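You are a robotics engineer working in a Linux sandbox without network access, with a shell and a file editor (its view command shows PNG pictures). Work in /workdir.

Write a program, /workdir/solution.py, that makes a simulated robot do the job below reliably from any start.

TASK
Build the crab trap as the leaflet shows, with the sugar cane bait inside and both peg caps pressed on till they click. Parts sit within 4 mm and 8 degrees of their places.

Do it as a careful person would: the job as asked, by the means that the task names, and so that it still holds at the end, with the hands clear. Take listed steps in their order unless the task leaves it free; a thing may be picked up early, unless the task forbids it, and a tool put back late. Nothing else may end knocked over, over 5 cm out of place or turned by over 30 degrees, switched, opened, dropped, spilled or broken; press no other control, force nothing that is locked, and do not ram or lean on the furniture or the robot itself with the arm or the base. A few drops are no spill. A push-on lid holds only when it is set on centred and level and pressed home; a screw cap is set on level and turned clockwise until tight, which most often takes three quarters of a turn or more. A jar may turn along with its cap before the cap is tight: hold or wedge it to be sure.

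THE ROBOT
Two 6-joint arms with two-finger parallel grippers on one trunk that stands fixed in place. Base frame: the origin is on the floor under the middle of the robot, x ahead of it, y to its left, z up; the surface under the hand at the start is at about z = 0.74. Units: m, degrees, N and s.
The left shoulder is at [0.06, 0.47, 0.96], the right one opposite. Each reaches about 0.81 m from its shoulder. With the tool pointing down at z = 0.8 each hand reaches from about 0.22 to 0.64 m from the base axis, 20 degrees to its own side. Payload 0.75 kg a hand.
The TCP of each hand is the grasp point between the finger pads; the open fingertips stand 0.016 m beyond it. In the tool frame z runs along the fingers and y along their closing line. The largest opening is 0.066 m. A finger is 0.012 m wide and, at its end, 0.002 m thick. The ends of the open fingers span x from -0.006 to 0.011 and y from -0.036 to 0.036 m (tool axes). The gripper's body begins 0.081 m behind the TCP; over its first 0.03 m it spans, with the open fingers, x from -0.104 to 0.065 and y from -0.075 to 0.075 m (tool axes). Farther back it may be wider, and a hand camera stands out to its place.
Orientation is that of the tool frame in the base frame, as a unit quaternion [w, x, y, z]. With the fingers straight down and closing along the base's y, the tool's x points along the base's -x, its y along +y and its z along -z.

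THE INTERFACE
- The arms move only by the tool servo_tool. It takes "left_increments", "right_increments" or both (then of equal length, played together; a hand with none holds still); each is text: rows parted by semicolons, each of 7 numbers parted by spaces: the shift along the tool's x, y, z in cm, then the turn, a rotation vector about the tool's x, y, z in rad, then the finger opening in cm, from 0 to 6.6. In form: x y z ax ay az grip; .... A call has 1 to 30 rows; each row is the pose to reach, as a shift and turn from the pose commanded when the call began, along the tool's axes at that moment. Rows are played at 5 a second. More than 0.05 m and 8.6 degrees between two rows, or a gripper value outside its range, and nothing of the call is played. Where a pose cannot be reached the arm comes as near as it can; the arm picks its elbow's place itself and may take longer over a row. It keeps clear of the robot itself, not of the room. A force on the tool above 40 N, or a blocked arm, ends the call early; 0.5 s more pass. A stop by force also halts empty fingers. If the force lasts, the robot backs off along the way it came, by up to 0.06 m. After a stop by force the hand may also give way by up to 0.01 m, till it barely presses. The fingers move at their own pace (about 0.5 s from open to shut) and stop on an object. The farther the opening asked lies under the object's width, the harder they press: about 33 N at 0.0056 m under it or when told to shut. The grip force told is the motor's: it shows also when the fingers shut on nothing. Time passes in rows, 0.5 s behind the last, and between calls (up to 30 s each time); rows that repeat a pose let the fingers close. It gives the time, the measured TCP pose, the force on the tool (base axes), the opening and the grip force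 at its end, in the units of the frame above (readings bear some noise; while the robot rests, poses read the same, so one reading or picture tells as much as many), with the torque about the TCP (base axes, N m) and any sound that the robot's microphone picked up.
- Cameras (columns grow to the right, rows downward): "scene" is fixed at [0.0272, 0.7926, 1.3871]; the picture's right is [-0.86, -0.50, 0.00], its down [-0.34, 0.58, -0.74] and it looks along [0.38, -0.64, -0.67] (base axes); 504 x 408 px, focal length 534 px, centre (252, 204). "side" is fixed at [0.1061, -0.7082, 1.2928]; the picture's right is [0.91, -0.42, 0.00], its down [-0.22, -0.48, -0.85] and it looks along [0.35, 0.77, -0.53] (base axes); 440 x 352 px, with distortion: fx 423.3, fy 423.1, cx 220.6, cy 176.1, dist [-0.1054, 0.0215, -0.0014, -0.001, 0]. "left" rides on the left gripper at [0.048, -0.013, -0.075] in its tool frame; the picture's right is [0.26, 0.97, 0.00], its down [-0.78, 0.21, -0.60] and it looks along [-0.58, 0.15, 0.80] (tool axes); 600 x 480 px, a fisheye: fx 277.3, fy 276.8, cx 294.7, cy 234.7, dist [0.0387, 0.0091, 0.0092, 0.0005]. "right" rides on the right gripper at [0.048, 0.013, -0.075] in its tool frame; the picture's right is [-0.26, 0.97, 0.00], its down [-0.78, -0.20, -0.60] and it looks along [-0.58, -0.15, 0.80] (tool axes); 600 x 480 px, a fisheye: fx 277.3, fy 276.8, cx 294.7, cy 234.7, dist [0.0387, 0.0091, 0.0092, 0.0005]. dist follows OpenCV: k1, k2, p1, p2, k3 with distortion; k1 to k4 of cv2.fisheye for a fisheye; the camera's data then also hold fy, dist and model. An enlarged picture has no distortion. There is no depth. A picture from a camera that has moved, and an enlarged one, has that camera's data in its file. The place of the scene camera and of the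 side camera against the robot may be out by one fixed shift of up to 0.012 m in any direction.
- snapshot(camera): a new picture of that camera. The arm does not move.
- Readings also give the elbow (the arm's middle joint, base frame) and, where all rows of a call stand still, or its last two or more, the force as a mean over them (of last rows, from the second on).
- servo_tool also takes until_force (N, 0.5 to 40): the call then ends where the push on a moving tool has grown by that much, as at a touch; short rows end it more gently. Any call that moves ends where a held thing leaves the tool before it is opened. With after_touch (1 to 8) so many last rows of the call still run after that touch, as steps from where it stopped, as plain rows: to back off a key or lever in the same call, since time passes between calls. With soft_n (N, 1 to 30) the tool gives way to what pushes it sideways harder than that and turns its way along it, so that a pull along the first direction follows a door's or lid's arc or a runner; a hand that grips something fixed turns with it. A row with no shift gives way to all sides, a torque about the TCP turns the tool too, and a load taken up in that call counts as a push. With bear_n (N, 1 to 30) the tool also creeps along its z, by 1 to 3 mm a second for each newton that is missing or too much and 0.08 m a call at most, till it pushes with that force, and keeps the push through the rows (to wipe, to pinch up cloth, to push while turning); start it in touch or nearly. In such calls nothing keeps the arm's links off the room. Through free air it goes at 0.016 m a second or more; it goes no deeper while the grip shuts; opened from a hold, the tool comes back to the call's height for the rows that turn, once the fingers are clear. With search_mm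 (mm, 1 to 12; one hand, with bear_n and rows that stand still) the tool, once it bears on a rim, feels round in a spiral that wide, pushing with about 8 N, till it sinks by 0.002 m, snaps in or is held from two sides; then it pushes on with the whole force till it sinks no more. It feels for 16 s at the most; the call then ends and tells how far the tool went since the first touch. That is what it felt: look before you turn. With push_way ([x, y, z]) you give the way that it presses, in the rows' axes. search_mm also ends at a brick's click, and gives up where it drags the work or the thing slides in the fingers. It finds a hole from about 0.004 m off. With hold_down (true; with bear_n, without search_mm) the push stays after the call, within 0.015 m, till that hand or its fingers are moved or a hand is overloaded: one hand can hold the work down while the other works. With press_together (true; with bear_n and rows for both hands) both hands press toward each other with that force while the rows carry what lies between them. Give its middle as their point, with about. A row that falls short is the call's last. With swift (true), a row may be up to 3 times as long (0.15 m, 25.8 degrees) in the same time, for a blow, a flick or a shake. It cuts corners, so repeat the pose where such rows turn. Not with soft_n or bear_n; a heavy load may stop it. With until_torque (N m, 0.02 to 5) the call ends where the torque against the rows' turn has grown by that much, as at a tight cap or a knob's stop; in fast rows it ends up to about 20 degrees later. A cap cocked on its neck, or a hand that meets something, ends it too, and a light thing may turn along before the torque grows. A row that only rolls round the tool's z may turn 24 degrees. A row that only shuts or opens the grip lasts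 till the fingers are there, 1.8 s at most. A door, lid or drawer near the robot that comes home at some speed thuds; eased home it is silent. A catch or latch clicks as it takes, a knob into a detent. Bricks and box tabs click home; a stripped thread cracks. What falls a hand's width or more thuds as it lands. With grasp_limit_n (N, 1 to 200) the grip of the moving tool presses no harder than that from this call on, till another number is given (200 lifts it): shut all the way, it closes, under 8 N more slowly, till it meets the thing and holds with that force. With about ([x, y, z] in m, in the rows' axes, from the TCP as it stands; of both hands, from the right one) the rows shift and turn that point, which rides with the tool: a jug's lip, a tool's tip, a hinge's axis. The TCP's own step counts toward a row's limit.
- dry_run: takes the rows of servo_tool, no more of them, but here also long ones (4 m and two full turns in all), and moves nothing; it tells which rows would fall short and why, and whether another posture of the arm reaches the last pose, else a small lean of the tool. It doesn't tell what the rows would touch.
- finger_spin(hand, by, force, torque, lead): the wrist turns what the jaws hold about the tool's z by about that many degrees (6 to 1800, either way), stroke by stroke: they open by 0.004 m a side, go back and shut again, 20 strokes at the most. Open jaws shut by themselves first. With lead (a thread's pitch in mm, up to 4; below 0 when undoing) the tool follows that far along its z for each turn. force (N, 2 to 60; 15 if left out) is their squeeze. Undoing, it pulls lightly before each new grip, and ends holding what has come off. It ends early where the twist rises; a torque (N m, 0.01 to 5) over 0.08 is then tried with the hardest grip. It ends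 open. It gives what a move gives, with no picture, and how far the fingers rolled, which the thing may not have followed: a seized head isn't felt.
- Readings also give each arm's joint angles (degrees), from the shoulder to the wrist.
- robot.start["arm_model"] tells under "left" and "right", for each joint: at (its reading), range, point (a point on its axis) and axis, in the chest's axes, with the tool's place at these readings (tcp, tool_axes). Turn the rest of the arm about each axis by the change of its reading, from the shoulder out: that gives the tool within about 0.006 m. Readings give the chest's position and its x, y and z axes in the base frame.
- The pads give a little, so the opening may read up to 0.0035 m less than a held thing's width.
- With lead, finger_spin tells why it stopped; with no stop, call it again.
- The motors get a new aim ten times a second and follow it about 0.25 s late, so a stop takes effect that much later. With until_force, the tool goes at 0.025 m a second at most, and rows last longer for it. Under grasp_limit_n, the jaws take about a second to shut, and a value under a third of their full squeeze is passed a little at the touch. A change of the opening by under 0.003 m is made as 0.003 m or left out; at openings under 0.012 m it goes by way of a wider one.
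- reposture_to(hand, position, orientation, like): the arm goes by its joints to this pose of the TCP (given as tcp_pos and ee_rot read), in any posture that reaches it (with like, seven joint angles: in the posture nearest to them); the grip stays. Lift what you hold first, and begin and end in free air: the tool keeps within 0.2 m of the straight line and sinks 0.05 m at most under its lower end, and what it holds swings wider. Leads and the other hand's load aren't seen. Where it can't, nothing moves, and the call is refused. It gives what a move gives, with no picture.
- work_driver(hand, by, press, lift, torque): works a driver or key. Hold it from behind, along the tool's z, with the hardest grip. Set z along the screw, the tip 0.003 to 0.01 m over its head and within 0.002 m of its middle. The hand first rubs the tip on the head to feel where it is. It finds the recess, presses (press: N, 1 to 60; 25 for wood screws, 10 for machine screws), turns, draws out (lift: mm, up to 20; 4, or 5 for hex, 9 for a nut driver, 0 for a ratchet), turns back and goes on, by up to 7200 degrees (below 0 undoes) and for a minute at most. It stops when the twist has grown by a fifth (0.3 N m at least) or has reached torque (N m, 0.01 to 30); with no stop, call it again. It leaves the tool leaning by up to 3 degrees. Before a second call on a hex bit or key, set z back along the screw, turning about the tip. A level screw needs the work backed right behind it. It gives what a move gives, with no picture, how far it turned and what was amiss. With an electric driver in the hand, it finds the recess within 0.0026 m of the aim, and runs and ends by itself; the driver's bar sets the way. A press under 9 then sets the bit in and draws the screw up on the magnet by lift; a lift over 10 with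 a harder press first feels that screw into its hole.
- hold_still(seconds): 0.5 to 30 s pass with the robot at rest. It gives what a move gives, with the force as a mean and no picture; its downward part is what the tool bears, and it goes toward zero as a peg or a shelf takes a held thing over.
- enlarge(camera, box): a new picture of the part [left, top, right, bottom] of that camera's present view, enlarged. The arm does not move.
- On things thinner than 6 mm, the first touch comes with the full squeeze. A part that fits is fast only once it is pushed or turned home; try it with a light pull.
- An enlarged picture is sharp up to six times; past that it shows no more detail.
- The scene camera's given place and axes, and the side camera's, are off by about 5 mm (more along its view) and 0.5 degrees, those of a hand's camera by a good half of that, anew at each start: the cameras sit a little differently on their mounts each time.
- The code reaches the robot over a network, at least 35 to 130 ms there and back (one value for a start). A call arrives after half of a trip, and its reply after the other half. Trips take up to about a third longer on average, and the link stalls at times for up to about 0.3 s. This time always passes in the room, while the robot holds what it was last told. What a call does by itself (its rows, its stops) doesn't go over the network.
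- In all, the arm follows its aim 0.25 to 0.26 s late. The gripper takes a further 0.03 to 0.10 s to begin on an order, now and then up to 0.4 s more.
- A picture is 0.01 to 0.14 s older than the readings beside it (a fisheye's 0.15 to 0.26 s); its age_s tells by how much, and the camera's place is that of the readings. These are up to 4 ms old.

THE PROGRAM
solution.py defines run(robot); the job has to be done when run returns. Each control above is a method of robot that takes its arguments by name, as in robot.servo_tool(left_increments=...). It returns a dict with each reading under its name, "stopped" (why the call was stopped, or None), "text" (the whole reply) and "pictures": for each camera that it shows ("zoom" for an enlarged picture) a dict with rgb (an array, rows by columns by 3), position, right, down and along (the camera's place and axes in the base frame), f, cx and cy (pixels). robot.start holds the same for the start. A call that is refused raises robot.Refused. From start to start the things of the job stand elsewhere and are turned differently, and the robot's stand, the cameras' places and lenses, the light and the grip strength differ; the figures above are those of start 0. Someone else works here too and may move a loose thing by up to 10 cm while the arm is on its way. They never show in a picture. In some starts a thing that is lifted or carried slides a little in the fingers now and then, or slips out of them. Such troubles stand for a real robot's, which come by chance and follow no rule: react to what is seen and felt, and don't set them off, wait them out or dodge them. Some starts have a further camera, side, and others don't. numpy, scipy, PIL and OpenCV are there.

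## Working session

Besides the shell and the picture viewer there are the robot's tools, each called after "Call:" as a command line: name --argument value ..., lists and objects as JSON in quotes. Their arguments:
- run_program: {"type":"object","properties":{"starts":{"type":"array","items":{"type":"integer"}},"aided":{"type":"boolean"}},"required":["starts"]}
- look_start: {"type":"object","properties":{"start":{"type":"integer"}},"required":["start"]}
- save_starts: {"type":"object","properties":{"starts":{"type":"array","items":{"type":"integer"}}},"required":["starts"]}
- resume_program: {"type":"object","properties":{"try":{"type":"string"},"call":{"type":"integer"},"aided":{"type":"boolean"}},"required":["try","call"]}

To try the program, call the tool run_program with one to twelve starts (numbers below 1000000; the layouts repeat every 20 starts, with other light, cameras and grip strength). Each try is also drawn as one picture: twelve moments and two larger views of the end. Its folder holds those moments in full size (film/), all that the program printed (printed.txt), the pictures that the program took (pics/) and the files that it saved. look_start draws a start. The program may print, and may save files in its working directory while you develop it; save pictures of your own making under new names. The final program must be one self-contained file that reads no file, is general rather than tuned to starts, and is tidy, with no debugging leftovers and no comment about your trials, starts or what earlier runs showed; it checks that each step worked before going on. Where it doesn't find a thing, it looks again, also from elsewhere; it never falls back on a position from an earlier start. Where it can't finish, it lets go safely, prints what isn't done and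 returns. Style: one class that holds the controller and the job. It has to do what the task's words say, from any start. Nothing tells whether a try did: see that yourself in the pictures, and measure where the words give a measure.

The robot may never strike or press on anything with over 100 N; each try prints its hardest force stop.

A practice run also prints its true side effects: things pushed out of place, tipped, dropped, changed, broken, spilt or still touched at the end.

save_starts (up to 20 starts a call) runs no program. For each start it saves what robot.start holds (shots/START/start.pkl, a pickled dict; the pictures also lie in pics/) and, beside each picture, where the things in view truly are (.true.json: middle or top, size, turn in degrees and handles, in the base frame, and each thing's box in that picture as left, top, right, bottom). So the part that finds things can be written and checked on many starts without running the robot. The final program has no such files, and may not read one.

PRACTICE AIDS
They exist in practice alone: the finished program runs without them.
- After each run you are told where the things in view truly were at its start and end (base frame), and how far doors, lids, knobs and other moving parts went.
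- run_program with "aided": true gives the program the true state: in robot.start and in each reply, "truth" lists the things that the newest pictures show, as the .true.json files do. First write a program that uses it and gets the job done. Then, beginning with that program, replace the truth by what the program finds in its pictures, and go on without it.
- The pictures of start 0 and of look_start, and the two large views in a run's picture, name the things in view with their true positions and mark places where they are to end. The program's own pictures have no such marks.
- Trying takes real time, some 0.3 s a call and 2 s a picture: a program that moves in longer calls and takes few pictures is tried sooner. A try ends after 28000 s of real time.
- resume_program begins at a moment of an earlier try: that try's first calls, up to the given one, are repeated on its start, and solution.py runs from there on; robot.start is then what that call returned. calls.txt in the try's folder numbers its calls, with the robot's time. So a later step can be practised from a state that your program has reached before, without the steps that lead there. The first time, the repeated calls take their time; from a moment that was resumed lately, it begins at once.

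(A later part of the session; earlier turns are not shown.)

```bash
cd /workdir; wc -l src/*; cat src/h_hand*
```

```text
   344 src/a_head.py
   248 src/b_geom.py
   374 src/c_vision.py
   309 src/d_find.py
   209 src/e_motion.py
   194 src/f_plan.py
   194 src/g_frame.py
   428 src/h_hand.py
     3 src/y_run.py
  2303 total


    # ---- Handling ----

    def confirm(self, arm, thing, afresh=False):
        """Looks, and makes sure that a thing stands about as it was thought to."""
        before, view = thing.pose, self.view(arm)
        if not self.study(view, [thing], [thing] * afresh)[0]:
            raise Trouble(f"the {thing.kind} is not where it was", thing)
        if lies(thing.pose) and thing.kind in ROUND and self.shows_hole(view, thing):
            thing.pose = thing.pose @ thing.shape.reversed
        change = difference(thing.pose, before)
        if length(change[:3]) > 22 or length(change[3:]) > 0.3:
            raise Trouble(f"the {thing.kind} stands otherwise than it seemed")

    def close_on(self, arm, thing, grip, width, gently=False):
        """Brings the open fingers round a thing and shuts them on it."""
        arm.span, pose = width, self.where(thing) @ grip
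        self.make_way(arm)
        self.travel(arm, shift(z=self.headroom(arm, pose, 55)) @ pose, width + APPROACH)
        self.doubt(thing, (2, 2, 0, 0, 0, 1))
        self.confirm(arm, thing, afresh=thing.kind not in PLATES)
        self.glide(arm, self.where(thing) @ grip, 10)
        self.confirm(arm, thing)
        self.settle(arm, self.where(thing) @ grip)
        self.grip(arm, 0, 4, grasp_limit_n=8 if gently else 200)
        if not -3.5 < arm.width - width < (9 if gently else 3.5):
            raise self.setback(arm, f"the fingers did not shut on the {thing.kind}", thing)

    @staticmethod
    def holds(arm):
        return arm.held is not None and arm.width > arm.span - 4

    def headroom(self, arm, pose, wanted):
        """How far, up to the wanted height, the tool can rise straight from a pose."""
        lifts = np.linspace(wanted, min(wanted, 10), 10)
        q = joint_angles(arm.hand, np.array([shift(z=lift) @ pose for lift in lifts]))
        return lifts[np.argmax(np.r_[q[:-1, 2] > 22, True])]

    def withdraw(self, arm, height):
        """Lifts the tool straight up."""
        pose = self.where(arm.tool)
        self.glide(arm, shift(z=self.headroom(arm, pose, height)) @ pose, 10, rest=2)

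    def take(self, way):
        """Picks a part up. The pads centre it and square it up; the rest stays as it was seen.

        A hand that leans grips gently until the part is free, so as not to wedge it.
        """
        arm, thing, leans = way.arm, way.thing, not np.allclose(way.grip, way.hold)
        self.close_on(arm, thing, way.grip, way.width, gently=leans)
        found = inverse(way.grip) @ inverse(self.where(thing)) @ self.where(arm.tool)
        twist = difference(inverse(shift(*-PAD) @ found @ shift(*PAD)), shift())
        self.note("took", twist)
        pose = twisted(shift(*PAD), twist * (1, 0, 1, 0, 1, 0)) @ shift(*-PAD) @ inverse(way.hold)
        arm.held, thing.home = thing, thing.pose
        self.attach(thing, arm.tool, pose, (0.7, 0.15, 0.7, 0.4, 0.5, 0.3), PAD)
        self.withdraw(arm, 36)
        if leans:
            self.grip(arm, 3.1, grasp_limit_n=200)

    def relax(self, arm):
        """Takes the load off the tool."""
        arm.slide = np.zeros(6)
        self.follow(arm, [arm.q + arm.offsets])

    def let_go(self, arm):
        self.grip(arm, arm.span + 12)
        arm.held = None

    # ---- Fitting ----

    def target(self, way, gate):
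        """The axes of a way's base, shifted by as much as the gate's host is off its own seat."""
        point, pose = way.seat[:3, 3] + (gate.x, 0, gate.rim), self.where(way.base)
        for host in self.all(gate.host):
            pose = pose @ shift(*apply(host.pose @ inverse(host.seat), point) - point)
        return pose

    def offset(self, way, gate):
        """How far the part's point that meets a gate is from its seat, in the base's axes."""
        point = way.seat[:3, 3] + (gate.x, 0, 0)
        placed = inverse(self.target(way, gate)) @ self.where(way.thing)
        return apply(placed @ inverse(way.seat), point) - point

    def aim(self, way, gate, height):
        """The tool's pose that holds the part on its way in, at this height above its seat."""
        detour = DETOURS.get(way.thing.kind) if way.base in self.all("frame") else None
        aside = np.interp(height, *detour) if detour else 0.0
        return self.target(way, gate) @ shift(aside, 0, height) @ way.seat @ inverse(way.thing.pose)

    def swayed(self, way, gate, height, sway):
        """That pose with the part swung aside at the gate, by the wrist alone."""
        tool = self.aim(way, gate, height)
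        base = self.target(way, gate) @ shift(*way.seat[:3, 3] + (0, 0, height))
        wrist = apply(tool, (0, 0, -WRIST_TO_TCP))
        lever, sway = apply(base, (gate.x, 0, 0)) - wrist, base[:3, :2] @ sway
        axis = unit(apply(base, (gate.pivot, 0, 0)) - wrist if gate.pivot else np.cross(lever, sway))
        angle = sway @ sway / (np.cross(axis, lever) @ sway + 1e-9)
        return twisted(shift(*wrist), np.r_[0, 0, 0, axis * angle]) @ shift(*-wrist) @ tool

    def rub(self, way, gate):
        """Lowers the part through a gate, lightly and from side to side, until the hand sinks."""
        height = min(self.offset(way, gate)[2], gate.rim + 3)
        for sway in gate.sways:
            now = self.offset(way, gate)[2]
            if now < gate.rim - 5:
                return
            height = max(height - 1.3, now - 3.5)
            self.follow(way.arm, [self.angles(way.arm, self.swayed(way, gate, height, sway))])
            self.note("rub", way, gate, height - gate.rim, sway)

    def call_helper(self, way):
        """Brings the idle hand's camera to where it sees the held part's gates from the side."""
        arm, helper = way.arm, self.other(way.arm)
        point = np.mean([way.seat[:3, 3] + (gate.x, 0, gate.rim) for gate in way.gates], axis=0)
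        point = apply(self.where(way.base), point)
        x, y, _ = point - SHOULDERS[helper.hand]
        limbs = (self.limbs(arm, arm.q + arm.offsets)
                 + self.limbs(arm, self.angles(arm, self.aim(way, way.gates[-1], 0))))
        for _, pose in self.vantage([helper], point, 280, 45, np.degrees(np.arctan2(y, x)), limbs):
            with contextlib.suppress(Trouble):
                self.travel(helper, pose, 66)
                way.eyes = [helper, arm]

    def observe(self, way, *sought):
        """Looks with each camera that is on a way; a thing is seen if one of them sees it."""
        found = zip(*[self.look(arm, *sought) for arm in way.eyes])
        return [True if True in seen else seen[-1] for seen in found]

    def watch(self, way, touched):
        """Looks at the held part and at what it goes into, which a touch may have shifted."""
        arm, thing, share = way.arm, way.thing, 1.0 if touched else 0.2
        hosts = [host for gate in way.gates for host in self.all(gate.host)]
        frames = [frame for frame in self.all("frame") if frame is way.base]
        if not self.holds(arm):
            raise Trouble(f"the {thing.kind} slipped out of the fingers")
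        self.doubt(thing, share * np.array((0.3, 0.05, 0.3, 0.1, 2, 0.1)), pivot=PAD)
        for frame in frames:
            self.doubt(frame, share * np.array((1, 1, 0, 0, 0, 0.5)))
        for host in hosts:
            self.doubt(host, share * np.full(6, 0.3))
        held, *others = self.observe(way, thing, *frames, *hosts)
        if held is False:
            self.doubt(thing, (8, 0.3, 8, 1, 15, 1), pivot=PAD)
            held, *others = self.observe(way, thing, *frames, *hosts)
        self.note("off", way)
        if frames and others[0] is False and way.tries < 2:
            raise Trouble("the frame is not where it was", way.base)

    def passed(self, way, gate):
        x, y, z = self.offset(way, gate)
        return gate is OPEN_GATE or z < gate.rim - 3 and max(abs(x), abs(y)) < 5

    def lower(self, way, gate, height, pace):
        """Lowers the part along its way in."""
        heights = np.linspace(self.offset(way, gate)[2], height, 12)[1:]
        poses = np.array([self.where(way.arm.tool)] + [self.aim(way, gate, h) for h in heights])
        self.follow(way.arm, self.paced(way.arm, self.angles(way.arm, poses), pace))

    def thread(self, way):
        """Leads the held part through its gates, with a look before and after each."""
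        arm, gates, felt, way.eyes = way.arm, way.gates, None, [way.arm]
        above = self.aim(way, gates[0], gates[0].rim)
        self.travel(arm, shift(z=self.headroom(arm, above, 22)) @ above)
        if way.base:
            self.call_helper(way)
        for _ in range(5 + 4 * len(gates)):
            self.watch(way, felt is not None)
            gate = next((gate for gate in gates if not self.passed(way, gate)), None)
            if gate is None:
                return
            aside, gap = length(self.offset(way, gate)[:2]), self.offset(way, gate)[2] - gate.rim
            ready = gap < 14 and aside < (12 if gap > 2 else 3)
            felt = gate if ready and felt is not gate else None
            if felt and gap > 2:
                self.lower(way, gate, gate.rim + 4, 2)
                self.settle(arm, self.aim(way, gate, gate.rim + 4), 0.8, tries=3)
            if felt:
                self.rub(way, gate)
                continue
            if gap < 6:
                self.withdraw(arm, 7 - gap)
            if aside > 15:
                self.travel(arm, self.aim(way, gate, gate.rim + 12))
            else:
                self.lower(way, gate, gate.rim + 9, 4)
        raise self.setback(arm, f"the {way.thing.kind} does not go in")

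    def sink(self, way):
        """Lowers a threaded part until it is seated or goes no farther."""
        gate, before = way.gates[-1], np.inf
        while 0.8 < (now := self.offset(way, gate)[2]) < before - 1:
            self.lower(way, gate, now - 30 if now > 36 else -1.5, 5)
            before = now

    def centre(self, way):
        """Shifts a seated part to the middle of its play."""
        for _ in range(3):
            if length(self.offset(way, MIDDLE)[:2]) < 0.9:
                return
            self.settle(way.arm, self.aim(way, MIDDLE, 0.3), 0.5, tries=3)
            self.watch(way, True)
        self.note("centre", self.offset(way, MIDDLE))

    def press(self, way):
        """Presses a cap ever harder, toward the inside of the frame's foot; tells if it clicked."""
        arm = way.arm
        q, point = arm.q + arm.offsets, self.where(way.thing)[:3, 3]
        push = unit(apply(way.base.pose, way.seat[:3, 3] * (0.9, 0.8, 0)) - point)
        bend = np.degrees(push @ jacobian(arm.hand, q, point)[:3] / 1000 / JOINT_STIFFNESS)
        arm.slide = np.clip(10 * bend, -1, 1)
        for force in range(6, 43, 6):
            stopped = self.send(arm, [self.commanded(arm, q + force * bend)] * 2)
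            self.note("press", way, force, force * bend, arm.q + arm.offsets - q)
            if self.clicked() or stopped:
                break
        self.send(arm, [self.commanded(arm, q)] * 2)
        return self.clicked()

    def clicked(self):
        """Whether a cap has been heard to click, and not to pop off again."""
        return max(self.heard.rfind("snap"), self.heard.rfind("click")) > self.heard.rfind("pop")

    @staticmethod
    def snaps(way):
        return way.thing.kind == "cap" and way.base is not None

    def seat(self, way):
        """Brings the held part home, and makes sure that it is there."""
        gate, self.heard = way.gates[-1], ""
        self.thread(way)
        for attempt in range(3):
            if attempt:
                self.rub(way, SimpleNamespace(**{**vars(gate), "rim": self.offset(way, gate)[2] - 1}))
            self.sink(way)
            if self.snaps(way) and self.press(way):
                return
            self.watch(way, True)
            if not self.snaps(way) and all(self.offset(way, gate)[2] < 3.5 for gate in way.gates):
                return
        raise self.setback(way.arm, f"the {way.thing.kind} does not go home")

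    def release(self, way):
        """Lets a seated part go and lifts the hand clear. A cap is not eased off before that."""
        arm, thing = way.arm, way.thing
        pose = self.where(way.base) @ way.seat
        pose[:2, 3] = self.where(thing)[:2, 3]
        if not self.snaps(way):
            self.relax(arm)
        self.let_go(arm)
        if way.base in self.all("frame"):
            thing.fitted, thing.seat = True, way.seat
            self.attach(thing, way.base, way.seat, (0.7, 0.7, 0.3, 0.3, 0.3, 0.5))
            self.doubt(way.base, (1, 1, 0, 0, 0, 0.5))
        else:
            self.attach(thing, None, pose, (3, 3, 0.05, 0.02, 0.02, 3))
        self.withdraw(arm, 60)

    def carry(self, way):
        """Takes a part and seats it. Where that fails it tries anew, while the grip is good."""
        arm, thing = way.arm, way.thing
        self.take(way)
        for way.tries in range(3):
            try:
                self.seat(way)
                if way.base and thing.kind in CENTRED:
                    self.centre(way)
                return self.release(way)
            except Trouble as trouble:
                self.note("trouble", trouble)
                if not self.holds(arm):
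                    raise
                self.lift_out(way)
                if way.tries == 2 or length(difference(thing.pose @ way.hold, shift())[3:]) > 0.25:
                    raise
                if trouble.lost:
                    self.seek(trouble.lost)
                self.make_way(arm)

    def lift_out(self, way):
        """Draws the held part back through its gates, if it has come that far."""
        x, y, z = self.offset(way, way.gates[0])
        if np.hypot(x, y) < 40:
            self.withdraw(way.arm, max(10, way.gates[0].rim + 15 - z))

    def set_aside(self, thing, **aims):
        """Puts a part on a free spot of the bench."""
        way = self.way_aside(thing, **aims)
        thing.relays += 1
        if way is None:
            raise Trouble(f"there is no free spot for the {thing.kind}")
        self.note("aside", thing.kind, way.arm.hand, way.seat[:2, 3], way.cost)
        self.carry(way)
        self.confirm(way.arm, thing, afresh=True)

    def put_back(self, arm):
        """Returns the part in a hand to where it was taken from."""
        thing = arm.held
        gate = HOME_GATES.get(thing.kind, OPEN_GATE)
        base = None if gate is OPEN_GATE else self.all("rack" if thing.kind in PLATES else "tray")[0]
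        way = SimpleNamespace(arm=arm, thing=thing, base=base, gates=[gate], tries=0,
                              seat=inverse(self.where(base)) @ thing.home)
        self.make_way(arm)
        try:
            self.seat(way)
        except Trouble:
            if not self.holds(arm) or length(self.offset(way, gate)) > gate.rim + 12:
                raise
        self.release(way)

    # ---- The job ----

    def prepare(self, steps):
        """Gives a way to fit the next part, once the frame and the part stand right for it."""
        for thing in self.loose(steps[0]):
            if thing.misses > 2:
                self.seek(thing)
        way = self.best_way(steps[0])
        if way is None or way.cost > 20 or len(steps) == len(STEPS) - 1 and not self.slid:
            self.slid = True
            self.slide_frame(steps)
            way = self.best_way(steps[0])
        while way and way.relay:
            self.set_aside(way.thing, wanted=([way.arm], way.grip))
            way = self.best_way(steps[0])
        if way is None:
            raise Trouble(f"the {steps[0]} is out of reach", self.loose(steps[0])[0])
        return way

    def fit_part(self, way):
        """Fits a part, and checks that it has stayed in its seat."""
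        thing = way.thing
        self.note("way", way)
        self.carry(way)
        seen = self.observe(way, way.base, thing)[1]
        self.note("placed", way, seen)
        if not (seen and self.in_seat(thing)):
            seen = self.inspect(thing) or seen
        if seen is False or not self.in_seat(thing) or self.snaps(way) and not self.clicked():
            thing.fitted = False
            self.attach(thing, None, self.where(thing), (2, 2, 2, 2, 2, 2))
            raise Trouble(f"the {thing.kind} has not stayed in its seat", None if seen else thing)

    @staticmethod
    def in_seat(part):
        """Whether a fitted part is thought to be at its place, with no end of it raised."""
        middle = part.shape.middle
        points = middle + np.outer((0, -0.5, 0.5), part.shape.size * (1, 0, 0))
        errors = apply(part.pose, points) - apply(part.seat, points)
        return length(errors[0]) < 4 and errors[:, 2].max() < 5

    def inspect(self, part):
        """Looks at a fitted part from several sides, until it shows in its seat; tells if seen."""
        seen = False
        for tilt, spin in ((35, 45), (35, -45), (10, 0)):
            for view in self.lookout(apply(self.where(part), part.shape.middle), 260, tilt, spin):
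                self.doubt(part, (0.7, 0.7, 0.7, 0.5, 0.5, 0.5))
                seen = self.study(view, [part.parent, part])[1] or seen
            if seen and self.in_seat(part):
                break
        return seen

    def free_hands(self):
        """Puts back what the hands hold and lifts them clear; gives a part that has fallen."""
        fallen = None
        for arm in self.arms:
            if self.holds(arm):
                self.put_back(arm)
                continue
            if arm.held:
                fallen, arm.held = arm.held, None
                self.attach(fallen, None, level(self.where(fallen), TABLE), (9, 9, 0.05, 0.02, 0.02, 9))
            if self.where(arm.tool)[2, 3] < TABLE + 200:
                self.grip(arm, max(arm.opening, arm.width + 12))
                self.withdraw(arm, 45)
        return fallen

    def steps_left(self):
        fitted = [thing.kind for thing in self.things if thing.fitted]
        return [kind for i, kind in enumerate(STEPS) if STEPS[:i].count(kind) >= fitted.count(kind)]

    def do_step(self):
        """Does the next step, trying anew after each trouble."""
        steps, lost = self.steps_left(), None
        for attempt in range(8):
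            try:
                if attempt:
                    lost = self.free_hands() or lost
                if lost:
                    self.seek(lost)
                lost = None
                if steps == self.steps_left():
                    self.fit_part(self.prepare(steps))
                return
            except Trouble as trouble:
                self.note("trouble", trouble)
                lost = trouble.lost or lost
                if attempt == 7:
                    raise

    def check_trap(self):
        """Looks at the finished trap from two sides; gives the parts that have left their seats."""
        frame, *parts = self.trap()
        for part in parts:
            self.doubt(part, (0.5, 0.5, 0.5, 0.3, 0.3, 0.3))
        for spin in (50, -50):
            for view in self.lookout(apply(frame.pose, (0, 0, 100)), 330, 40, spin):
                self.study(view, [frame, *parts])
        self.note("final", parts)
        return [part.kind for part in parts if not self.in_seat(part)]

    def build(self):
        """Does the whole job, or as much of it as can be done."""
        try:
            for arm in self.arms:
                self.calibrate_mount(self.view(arm, self.robot.start["pictures"][arm.hand]))
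            self.survey()
            while self.steps_left():
                self.do_step()
            amiss = self.check_trap()
            print(f"Not in place: {', '.join(amiss)}." if amiss else "The crab trap is built.")
        except (Trouble, self.robot.Refused) as trouble:
            print(f"Stopped, because {trouble}. Not fitted: {', '.join(self.steps_left())}.")
            with contextlib.suppress(Trouble, self.robot.Refused):
                self.free_hands()
        with contextlib.suppress(Trouble, self.robot.Refused):
            self.make_way(None)
```

```bash
cd /workdir; cat src/a_head*; cat src/y_run*
```

```text
"""Builds the crab trap with two arms, guided by the hand cameras.

Lengths are in mm and angles in degrees unless said otherwise. Poses are 4x4
matrices. Every thing has a measured shape whose edges are fitted to the
pictures; one Kalman filter holds the things' poses together with the errors of
the arms' joints and camera mounts.
"""
import contextlib
import itertools
from types import SimpleNamespace

import cv2
import numpy as np
from scipy.sparse import csr_matrix
from scipy.sparse.csgraph import dijkstra
from scipy.spatial.transform import Rotation

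HANDS = ("left", "right")
TABLE = 740.0
DOWN = np.diag([-1.0, 1.0, -1.0, 1.0])


def shift(x=0.0, y=0.0, z=0.0):
    """Pure translation."""
    pose = np.eye(4)
    pose[:3, 3] = x, y, z
    return pose


def turn(axis, angle):
    """Rotation about the x, y or z axis; an array of angles gives an array of poses."""
    angle = np.radians(angle)
    i, j = {"x": (1, 2), "y": (2, 0), "z": (0, 1)}[axis]
    pose = np.tile(np.eye(4), np.shape(angle) + (1, 1))
    pose[..., i, i] = pose[..., j, j] = np.cos(angle)
    pose[..., j, i] = np.sin(angle)
    pose[..., i, j] = -np.sin(angle)
    return pose


def inverse(pose):
    return np.linalg.inv(pose)


def apply(pose, points):
    """Points carried by a pose, or by each of an array of poses."""
    points = np.asarray(points, float)
    if points.ndim == 1:
        return pose[..., :3, :3] @ points + pose[..., :3, 3]
    return points @ np.swapaxes(pose[..., :3, :3], -1, -2) + pose[..., None, :3, 3]


def twisted(pose, twist):
    """The pose shifted by twist[:3] and turned about its origin by twist[3:] (rad)."""
    result = pose.copy()
    result[:3, :3] = Rotation.from_rotvec(twist[3:]).as_matrix() @ pose[:3, :3]
    result[:3, 3] += twist[:3]
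    return result


def difference(goal, pose):
    """The twist that takes pose to goal."""
    rotation = Rotation.from_matrix(goal[:3, :3] @ pose[:3, :3].T)
    return np.r_[goal[:3, 3] - pose[:3, 3], rotation.as_rotvec()]


def heading(pose):
    return np.degrees(np.arctan2(pose[1, 0], pose[0, 0]))


def level(pose, height):
    """The pose stood upright at this height."""
    return shift(*pose[:2, 3], height) @ turn("z", heading(pose))


def lies(pose):
    return pose[..., 2, 2] < 0.5


def length(vectors):
    return np.linalg.norm(vectors, axis=-1)


def unit(vectors):
    return vectors / (length(vectors)[..., None] + 1e-12)


def both_sides(boxes):
    """The boxes and their mirror images in y."""
    return [box for x0, x1, y0, y1, z0, z1 in boxes
            for box in ((x0, x1, y0, y1, z0, z1), (x0, x1, -y1, -y0, z0, z1))]


def holed_bar(x0, x1, half_width, z0, z1, holes):
    """Boxes of a bar along x with square holes, each given as (x, half its width)."""
    boxes = []
    for x, half in holes:
        boxes.append((x0, x - half, -half_width, half_width, z0, z1))
        boxes += both_sides([(x - half, x + half, half, half_width, z0, z1)])
        x0 = x + half
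    return boxes + [(x0, x1, -half_width, half_width, z0, z1)]


def grooved_posts(end, top):
    """Boxes of the frame's two posts at its +x or -x end."""
    plan = ((107.7, 124.4, 42.6, 59.2), (100.5, 107.7, 51.9, 59.2),
            (117.1, 124.4, 35.4, 42.6), (100.5, 107.7, 35.4, 42.6))
    return both_sides([(*sorted((end * x0, end * x1)), y0, y1, 15, top)
                       for x0, x1, y0, y1 in plan])


# Shapes stand on z = 0. Boxes are (x0, x1, y0, y1, z0, z1), turned pieces are
# (x, y, profile of (radius, z)) and the rims of round holes (x, y, radius, z).
PEGS = ((-112.4, 47.2), (-112.4, -47.2))
SHAPES = {
    "frame": dict(
        paint="dark wood",
        boxes=[(-125, 125, -60, 60, 0, 15)] + grooved_posts(1, 132) + grooved_posts(-1, 91.2),
        turned=[(x, y, ((4, 91.2), (4, 112.8), (3.2, 114))) for x, y in PEGS]
        + [(-62, 0, ((2.3, 15), (2.3, 35)))]),
    "bait": dict(paint="cane", turned=[(0, 0, ((12, 0), (12, 40)))]),
    "board": dict(paint="wood", bevel=1.2, boxes=[(-106.5, 106.5, -4, 4, 0, 75)]),
    "grille": dict(
        paint="pale wood", bevel=0.6,
        boxes=[(-30.7, 30.7, -4, 4, 0, 12.5), (-30.7, 30.7, -4, 4, 62.5, 75),
               (-41.5, -30.7, -4, 4, 0, 75), (30.7, 41.5, -4, 4, 0, 75)]),
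    "roof": dict(
        paint="wood", trim="pale wood",
        boxes=[(-111.5, 111.5, -60, 60, 0, 9.6)]
        + holed_bar(-76.5, 98.6, 14, 9.6, 26, ((-48.5, 6.4), (13.5, 5.9))),
        holes=[(-99, y, 4.7, 9.6) for _, y in PEGS]),
    "cap": dict(
        paint="dark wood", turned=[(0, 0, ((10.4, 0), (10.4, 16.5), (7.5, 18.8), (0.5, 20)))]),
    "door": dict(
        paint="red", bevel=0.6,
        boxes=[(-41.5, 41.5, -4, 4, 0, 126), (-41.5, -7.3, -4, 4, 126, 140),
               (7.3, 41.5, -4, 4, 126, 140)]),
    "rest": dict(
        paint="blue",
        boxes=[(-5.4, 5.4, -5.4, 5.4, 0, 20), (-8.8, 8.8, -14, 14, 20, 45.3)]
        + both_sides([(-8.8, 8.8, 7.1, 14, 45.3, 63)])),
    "lever": dict(
        paint="green", bevel=0.3,
        boxes=[(-84, 104.5, -6, 6, 0, 12), (-47.3, -41.9, -11, 11, 0, 12),
               (-20.1, -14.7, -11, 11, 0, 12)],
        turned=[(-93, 0, ((11.4, 0), (11.4, 12)))],
        holes=[(-93, 0, 6.2, 12)]),
    "stick": dict(
        paint="white",
        turned=[(0, 0, ((4.6, 0), (4.6, 100))), (0, 0, ((11.1, 100), (11.1, 115.5), (8, 119)))]),
    "tray": dict(
        paint="pale wood",
        boxes=[(-168, 82, -22, 78, 0, 8), (22, 32, 41, 73, 8, 18), (-108, -98, 41, 73, 8, 18)]
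        + holed_bar(-68, 17, 14, 8, 32, ((-51.4, 6.2), (0, 5.3)))),
    "rack": dict(
        paint="pale wood", bevel=0.7,
        boxes=[(-115, 115, -85, 85, 0, 8), (-100, 100, 4.6, 14.7, 8, 25.5),
               (-100, 100, -14.7, -4.6, 8, 25.5)]
        + both_sides([(-100, 100, 47.3, 57.4, 8, 25.5), (-100, 100, 66.6, 76.7, 8, 25.5)])),
}
SHAPES["hand"] = dict(
    paint="white",
    boxes=[(-15, 15, -36, 36, -25, 16), (-27, 27, -60, 60, -72, -25), (-35, 68, -78, 78, -105, -72),
           (-114, -35, -31, 31, -145, -95), (-45, 35, -36, 36, -236, -105)])
SHAPES["stocked rack"] = dict(
    paint="pale wood", trim="wood", bevel=1.0,
    boxes=SHAPES["rack"]["boxes"][:1] + [(-106.5, 106.5, y - 4, y + 4, 8, 83) for y in (-62, 0)])
ROUND = ("bait", "cap", "stick")
SMALL = ("bait", "cap", "rest")
PLATES = ("board", "grille", "door")
STANDS = ("tray", "rack")
RACK_SLOTS = (-62, 0, 62)
# The turns about its own upright that leave a part looking the same.
ALIKE = {**dict.fromkeys(SHAPES, (0,)), **dict.fromkeys(PLATES + ("rest",), (0, 180)),
         **dict.fromkeys(ROUND, range(0, 360, 15))}

# The leaflet's steps, and each part's seats in the frame.
STEPS = ("bait", "board", "board", "grille", "roof", "cap", "cap", "door", "rest", "lever", "stick")
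KIT = ("tray", "frame", "roof", "rack", "board", "board", "door", "grille", "lever", "stick",
       "rest", "bait", "cap", "cap")
SEATS = {
    "bait": [shift(-62, 0, 15.5)],
    "board": [shift(0, y, 15) for _, y in PEGS],
    "grille": [shift(-112.4, 0, 15) @ turn("z", 90)],
    "roof": [shift(-13.4, 0, 91.2)],
    "cap": [shift(x, y, 100.8) for x, y in PEGS],
    "door": [shift(112.4, 0, 15) @ turn("z", 90)],
    "rest": [shift(0, 0, 97.2)],
    "lever": [shift(31, 0, 142.5)],
    "stick": [shift(-62, 0, 55)],
}


def new_gate(rim, sways, x=0.0, pivot=None, host=None):
    """A narrow place on a part's way in, in the frame or in a host that is fitted to it.

    The part meets it with its point at x, at the height rim above the seat. It is felt for by
    these sways, which turn the part about its point at pivot where that is already held.
    """
    return SimpleNamespace(rim=rim, sways=sways, x=x, pivot=pivot, host=host)


def zigzag(across, along):
    """Sways to and fro across a slot, which grow and spread out along it."""
    swing = (-1) ** np.arange(16) * np.linspace(1, 1.5, 16)
    spread = np.repeat((0, 0, 0.5, -0.5, 1, -1, 0.7, -0.7), 2)
    return np.outer(swing, across) + np.outer(spread, along)


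def star(radius):
    """Sways that pass near the middle from all sides."""
    angle = np.radians(np.arange(18) * 160)
    return np.c_[np.cos(angle), np.sin(angle)] * np.linspace(0.4, 1, 18)[:, None] * radius


GATES = {
    "bait": [new_gate(22, star(4))],
    "board": [new_gate(117, zigzag((0, 3), (0, 0)), 106.5),
              new_gate(76.2, zigzag((0, 3), (0, 0)), -106.5, pivot=106.5)],
    "grille": [new_gate(99, zigzag((0, 1), (0, 1))), new_gate(76.2, zigzag((3, 0), (0, 1.5)))],
    "roof": [new_gate(22.8, star(4.5), -99)],
    "cap": [new_gate(13.2, star(4))],
    "door": [new_gate(117, zigzag((3, 0), (0, 2)))],
    "rest": [new_gate(20, star(4), host="roof")],
    "lever": [new_gate(17.7, zigzag((0, 2), (1.5, 0)), -31, host="rest"),
              new_gate(12.5, zigzag((0, 2.5), (0, 0)), 81.4, pivot=-31)],
    "stick": [new_gate(99.5, star(0), host="lever"), new_gate(62.2, star(1.5), host="roof")],
}
# These parts have play in their seats, which adds up unless each is set to the middle of its own.
CENTRED, MIDDLE = ("roof", "rest", "lever", "stick"), new_gate(0, ())
# The gates on a part's way back to where it stood: into the rack, the tray's hole or onto a top.
OPEN_GATE = new_gate(5, ())
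HOME_GATES = {"stick": new_gate(24, star(2)),
              **dict.fromkeys(PLATES, new_gate(17.5, zigzag((0, 3), (0, 0))))}
# Shifts along the frame on the way in, as (heights, shifts): they keep a part's end off the posts.
DETOURS = {"board": ((60, 70, 99, 108), (0, 1.5, 1.5, -2.5)), "roof": ((32, 40), (0, -4))}

# How a part is gripped: its width between the pads and the places (x, y, z) of the grip.
GRIPS = {
    "frame": (24, [(x, y, z) for x, z in ((112.4, 116), (-112.4, 75)) for _, y in PEGS]),
    "bait": (24, [(0, 0, 30)]),
    "board": (8, [(x, 0, 58) for x in (-62, -45, -25, 0, 25, 45, 62)]),
    "grille": (8, [(x, 0, 65) for x in (-30, -15, 0, 15, 30)]),
    "roof": (28, [(0, 0, 20.5)]),
    "cap": (21, [(0, 0, 12.5)]),
    "door": (8, [(x, 0, z) for x in (-25, 0, 25) for z in (114, 100)]),
    "rest": (28, [(0, 0, 46)]),
    "lever": (12, [(8, 0, 11), (8, 0, 12.5), (25, 0, 11), (25, 0, 12.5), (45, 0, 14)]),
    "stick": (22, [(0, 0, 108)]),
}
# Where there is no other way, the hand may lean over a pad to take a part.
LEANS = {**dict.fromkeys(("grille", "door"), range(-24, 25, 8)),
         **dict.fromkeys(("rest", "lever"), range(-20, 21, 4))}
APPROACH = 19  # The fingers open this much wider than what they are to take.
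PAD = np.array([3.0, 0.0, 8.0])
CAMERA = np.array([48.0, 0.0, -75.0])

# The hand as balls (x, y, z, radius) in tool axes; a finger's y counts from its pad.
FINGER_BALLS = np.array([
    (0.5, 2, 13, 3), (6, 2, 13, 3), (-2, 5, 2, 5), (7, 5, 2, 5), (-4, 9, -12, 8), (7, 9, -12, 8),
    (-9, 13, -30, 10), (9, 13, -30, 10), (-17, 16, -50, 11), (0, 16, -50, 11), (17, 16, -50, 11),
    (-12, 16, -68, 10), (10, 16, -68, 10)])
BODY_BALLS = np.array(
    [(x, y, -88, 16) for x in (-18, 10) for y in (-62, -31, 0, 31, 62)]
    + [(x, y, z, r) for x, z, r in ((55, -84, 13), (-94, -116, 20), (-72, -124, 20))
       for y in (-11, 11)]
    + [(35, 0, -90, 12), (-8, 0, -125, 36), (-5, 0, -165, 34), (0, 0, -200, 36)])

# What to keep off, in the tray's axes: the leaflets on their stands at the back of the bench,
# each a slab from (y, z) to (y, z) between two x, and the neighbours' work at both ends.
LEAFLETS = (((243, 0), (435, 265), -190, 230), ((245, 265), (437, 0), 234, 660),
            ((260, 0), (295, 195), 277, 610), ((245, 265), (437, 0), -620, -194),
            ((260, 0), (295, 195), -570, -230))
NEIGHBOURS = ((-700, -240, -12, 205, 0, 36), (-700, -310, -35, 250, 0, 70),
              (760, 1200, -100, 400, 0, 250), (234, 660, 243, 440, 0, 4))
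OVERHANG = 25
BENCH = (-350, 690, -105 - OVERHANG, 243)
MAP_CELL = 2.0
SPOT_SPINS = range(0, 360, 30)
# Looks at the bench, as (x, y, distance, tilt) in the tray's axes. Until the tray is seen they
# are aimed at the bench in front of the left arm.
LOOKOUTS = ((-30, 60, 440, 15), (230, 60, 440, 15), (490, 130, 400, 15), (-150, 0, 380, 0),
            (100, 0, 380, 0), (350, 0, 380, 0), (-130, 150, 340, 10), (120, 150, 340, 10),
            (350, 150, 340, 10), (560, 60, 360, 10), (280, 100, 400, 35), (0, 60, 400, 35))
FIRST_GLANCE = shift(320, 280, TABLE) @ turn("z", -90)
PLATFORM = SimpleNamespace(boxes=np.array([(-300, 172, -900, 900, 0, 833)]), cylinders=())
ROBOT_BOXES = np.vstack([PLATFORM.boxes, both_sides(
    [(0, 160, 432, 508, 0, 894), (0, 145, 405, 535, 0, 894), (0, 125, 405, 535, 0, 1000)])])
ROBOT_GUARD = 7  # The arms keep this far off these by themselves, going by their readings.
LINK_BOX = np.array([(-40, 75, -45, 45, -30, 330)])
TABLE_BOX = (172, 2000, -2000, 2000, 0, TABLE)

JOINT_RANGE = np.array([(-175, 175), (-104, 70), (2, 178), (-175, 175), (-105, 126), (-175, 175)])
SHOULDERS = {"left": np.array([60.0, 470.0, 960.0]), "right": np.array([60.0, -470.0, 960.0])}
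JOINT_STIFFNESS = np.array([300, 300, 300, 60, 60, 60])  # N m / rad
UPPER_ARM, FOREARM, WRIST_TO_TCP = (60.0, 0.0, 300.0), 300.0, 199.7


def joint_frames(hand, q):
    """Frames of the six joints and of the tool for joint angles q[..., 6]."""
    q = np.moveaxis(np.asarray(q, float), -1, 0)
    links = (shift(*SHOULDERS[hand]), shift(), shift(*UPPER_ARM), shift(z=FOREARM), shift(), shift())
    frames = [np.eye(4)]
    for link, axis, angle in zip(links, "zyyzyz", q):
        frames.append(frames[-1] @ link @ turn(axis, angle))
    return frames[1:] + [frames[-1] @ shift(z=WRIST_TO_TCP)]


def tool_pose(hand, q):
    return joint_frames(hand, q)[-1]


def jacobian(hand, q, point):
    """How a point on the tool shifts and turns with each joint."""
    frames = np.array(joint_frames(hand, q))
    axes = frames[range(6), :3, (2, 1, 1, 2, 1, 2)]
    return np.c_[np.cross(axes, point - frames[:6, :3, 3]), axes].T


def joint_angles(hand, pose):
    """Elbow-up joint angles for tool poses, NaN where there are none."""
    x, y, z = np.moveaxis(apply(pose, (0, 0, -WRIST_TO_TCP)) - SHOULDERS[hand], -1, 0)
    upper, crank = np.hypot(UPPER_ARM[0], UPPER_ARM[2]), np.arctan2(UPPER_ARM[0], UPPER_ARM[2])
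    cosine = (x * x + y * y + z * z - upper ** 2 - FOREARM ** 2) / (2 * upper * FOREARM)
    bend = np.arccos(np.where(abs(cosine) < 1, cosine, np.nan))
    lean = np.arctan2(np.hypot(x, y), z) - np.arctan2(FOREARM * np.sin(bend),
                                                      upper + FOREARM * np.cos(bend))
    waist, shoulder, elbow = np.degrees([np.arctan2(y, x), lean - crank, bend + crank])
    wrist = np.swapaxes(turn("z", waist) @ turn("y", shoulder + elbow), -1, -2) @ pose
    roll, pitch, spin = np.degrees([np.arctan2(wrist[..., 1, 2], wrist[..., 0, 2]),
                                    np.arccos(np.clip(wrist[..., 2, 2], -1, 1)),
                                    np.arctan2(wrist[..., 2, 1], -wrist[..., 2, 0])])
    return np.stack([waist, shoulder, elbow, roll, pitch, spin], -1)


def within_limits(q, margin):
    return ((q > JOINT_RANGE[:, 0] + margin) & (q < JOINT_RANGE[:, 1] - margin)).all(-1)


def reachable(q):
    """Whether joint angles keep clear of the limits, a straight elbow and a straight wrist."""
    return within_limits(q, 8) & (q[..., 2] > 27) & (q[..., 4] > 15) & (abs(q[..., 3]) < 80)



def run(robot):
    CrabTrapBuilder(robot).build()
```

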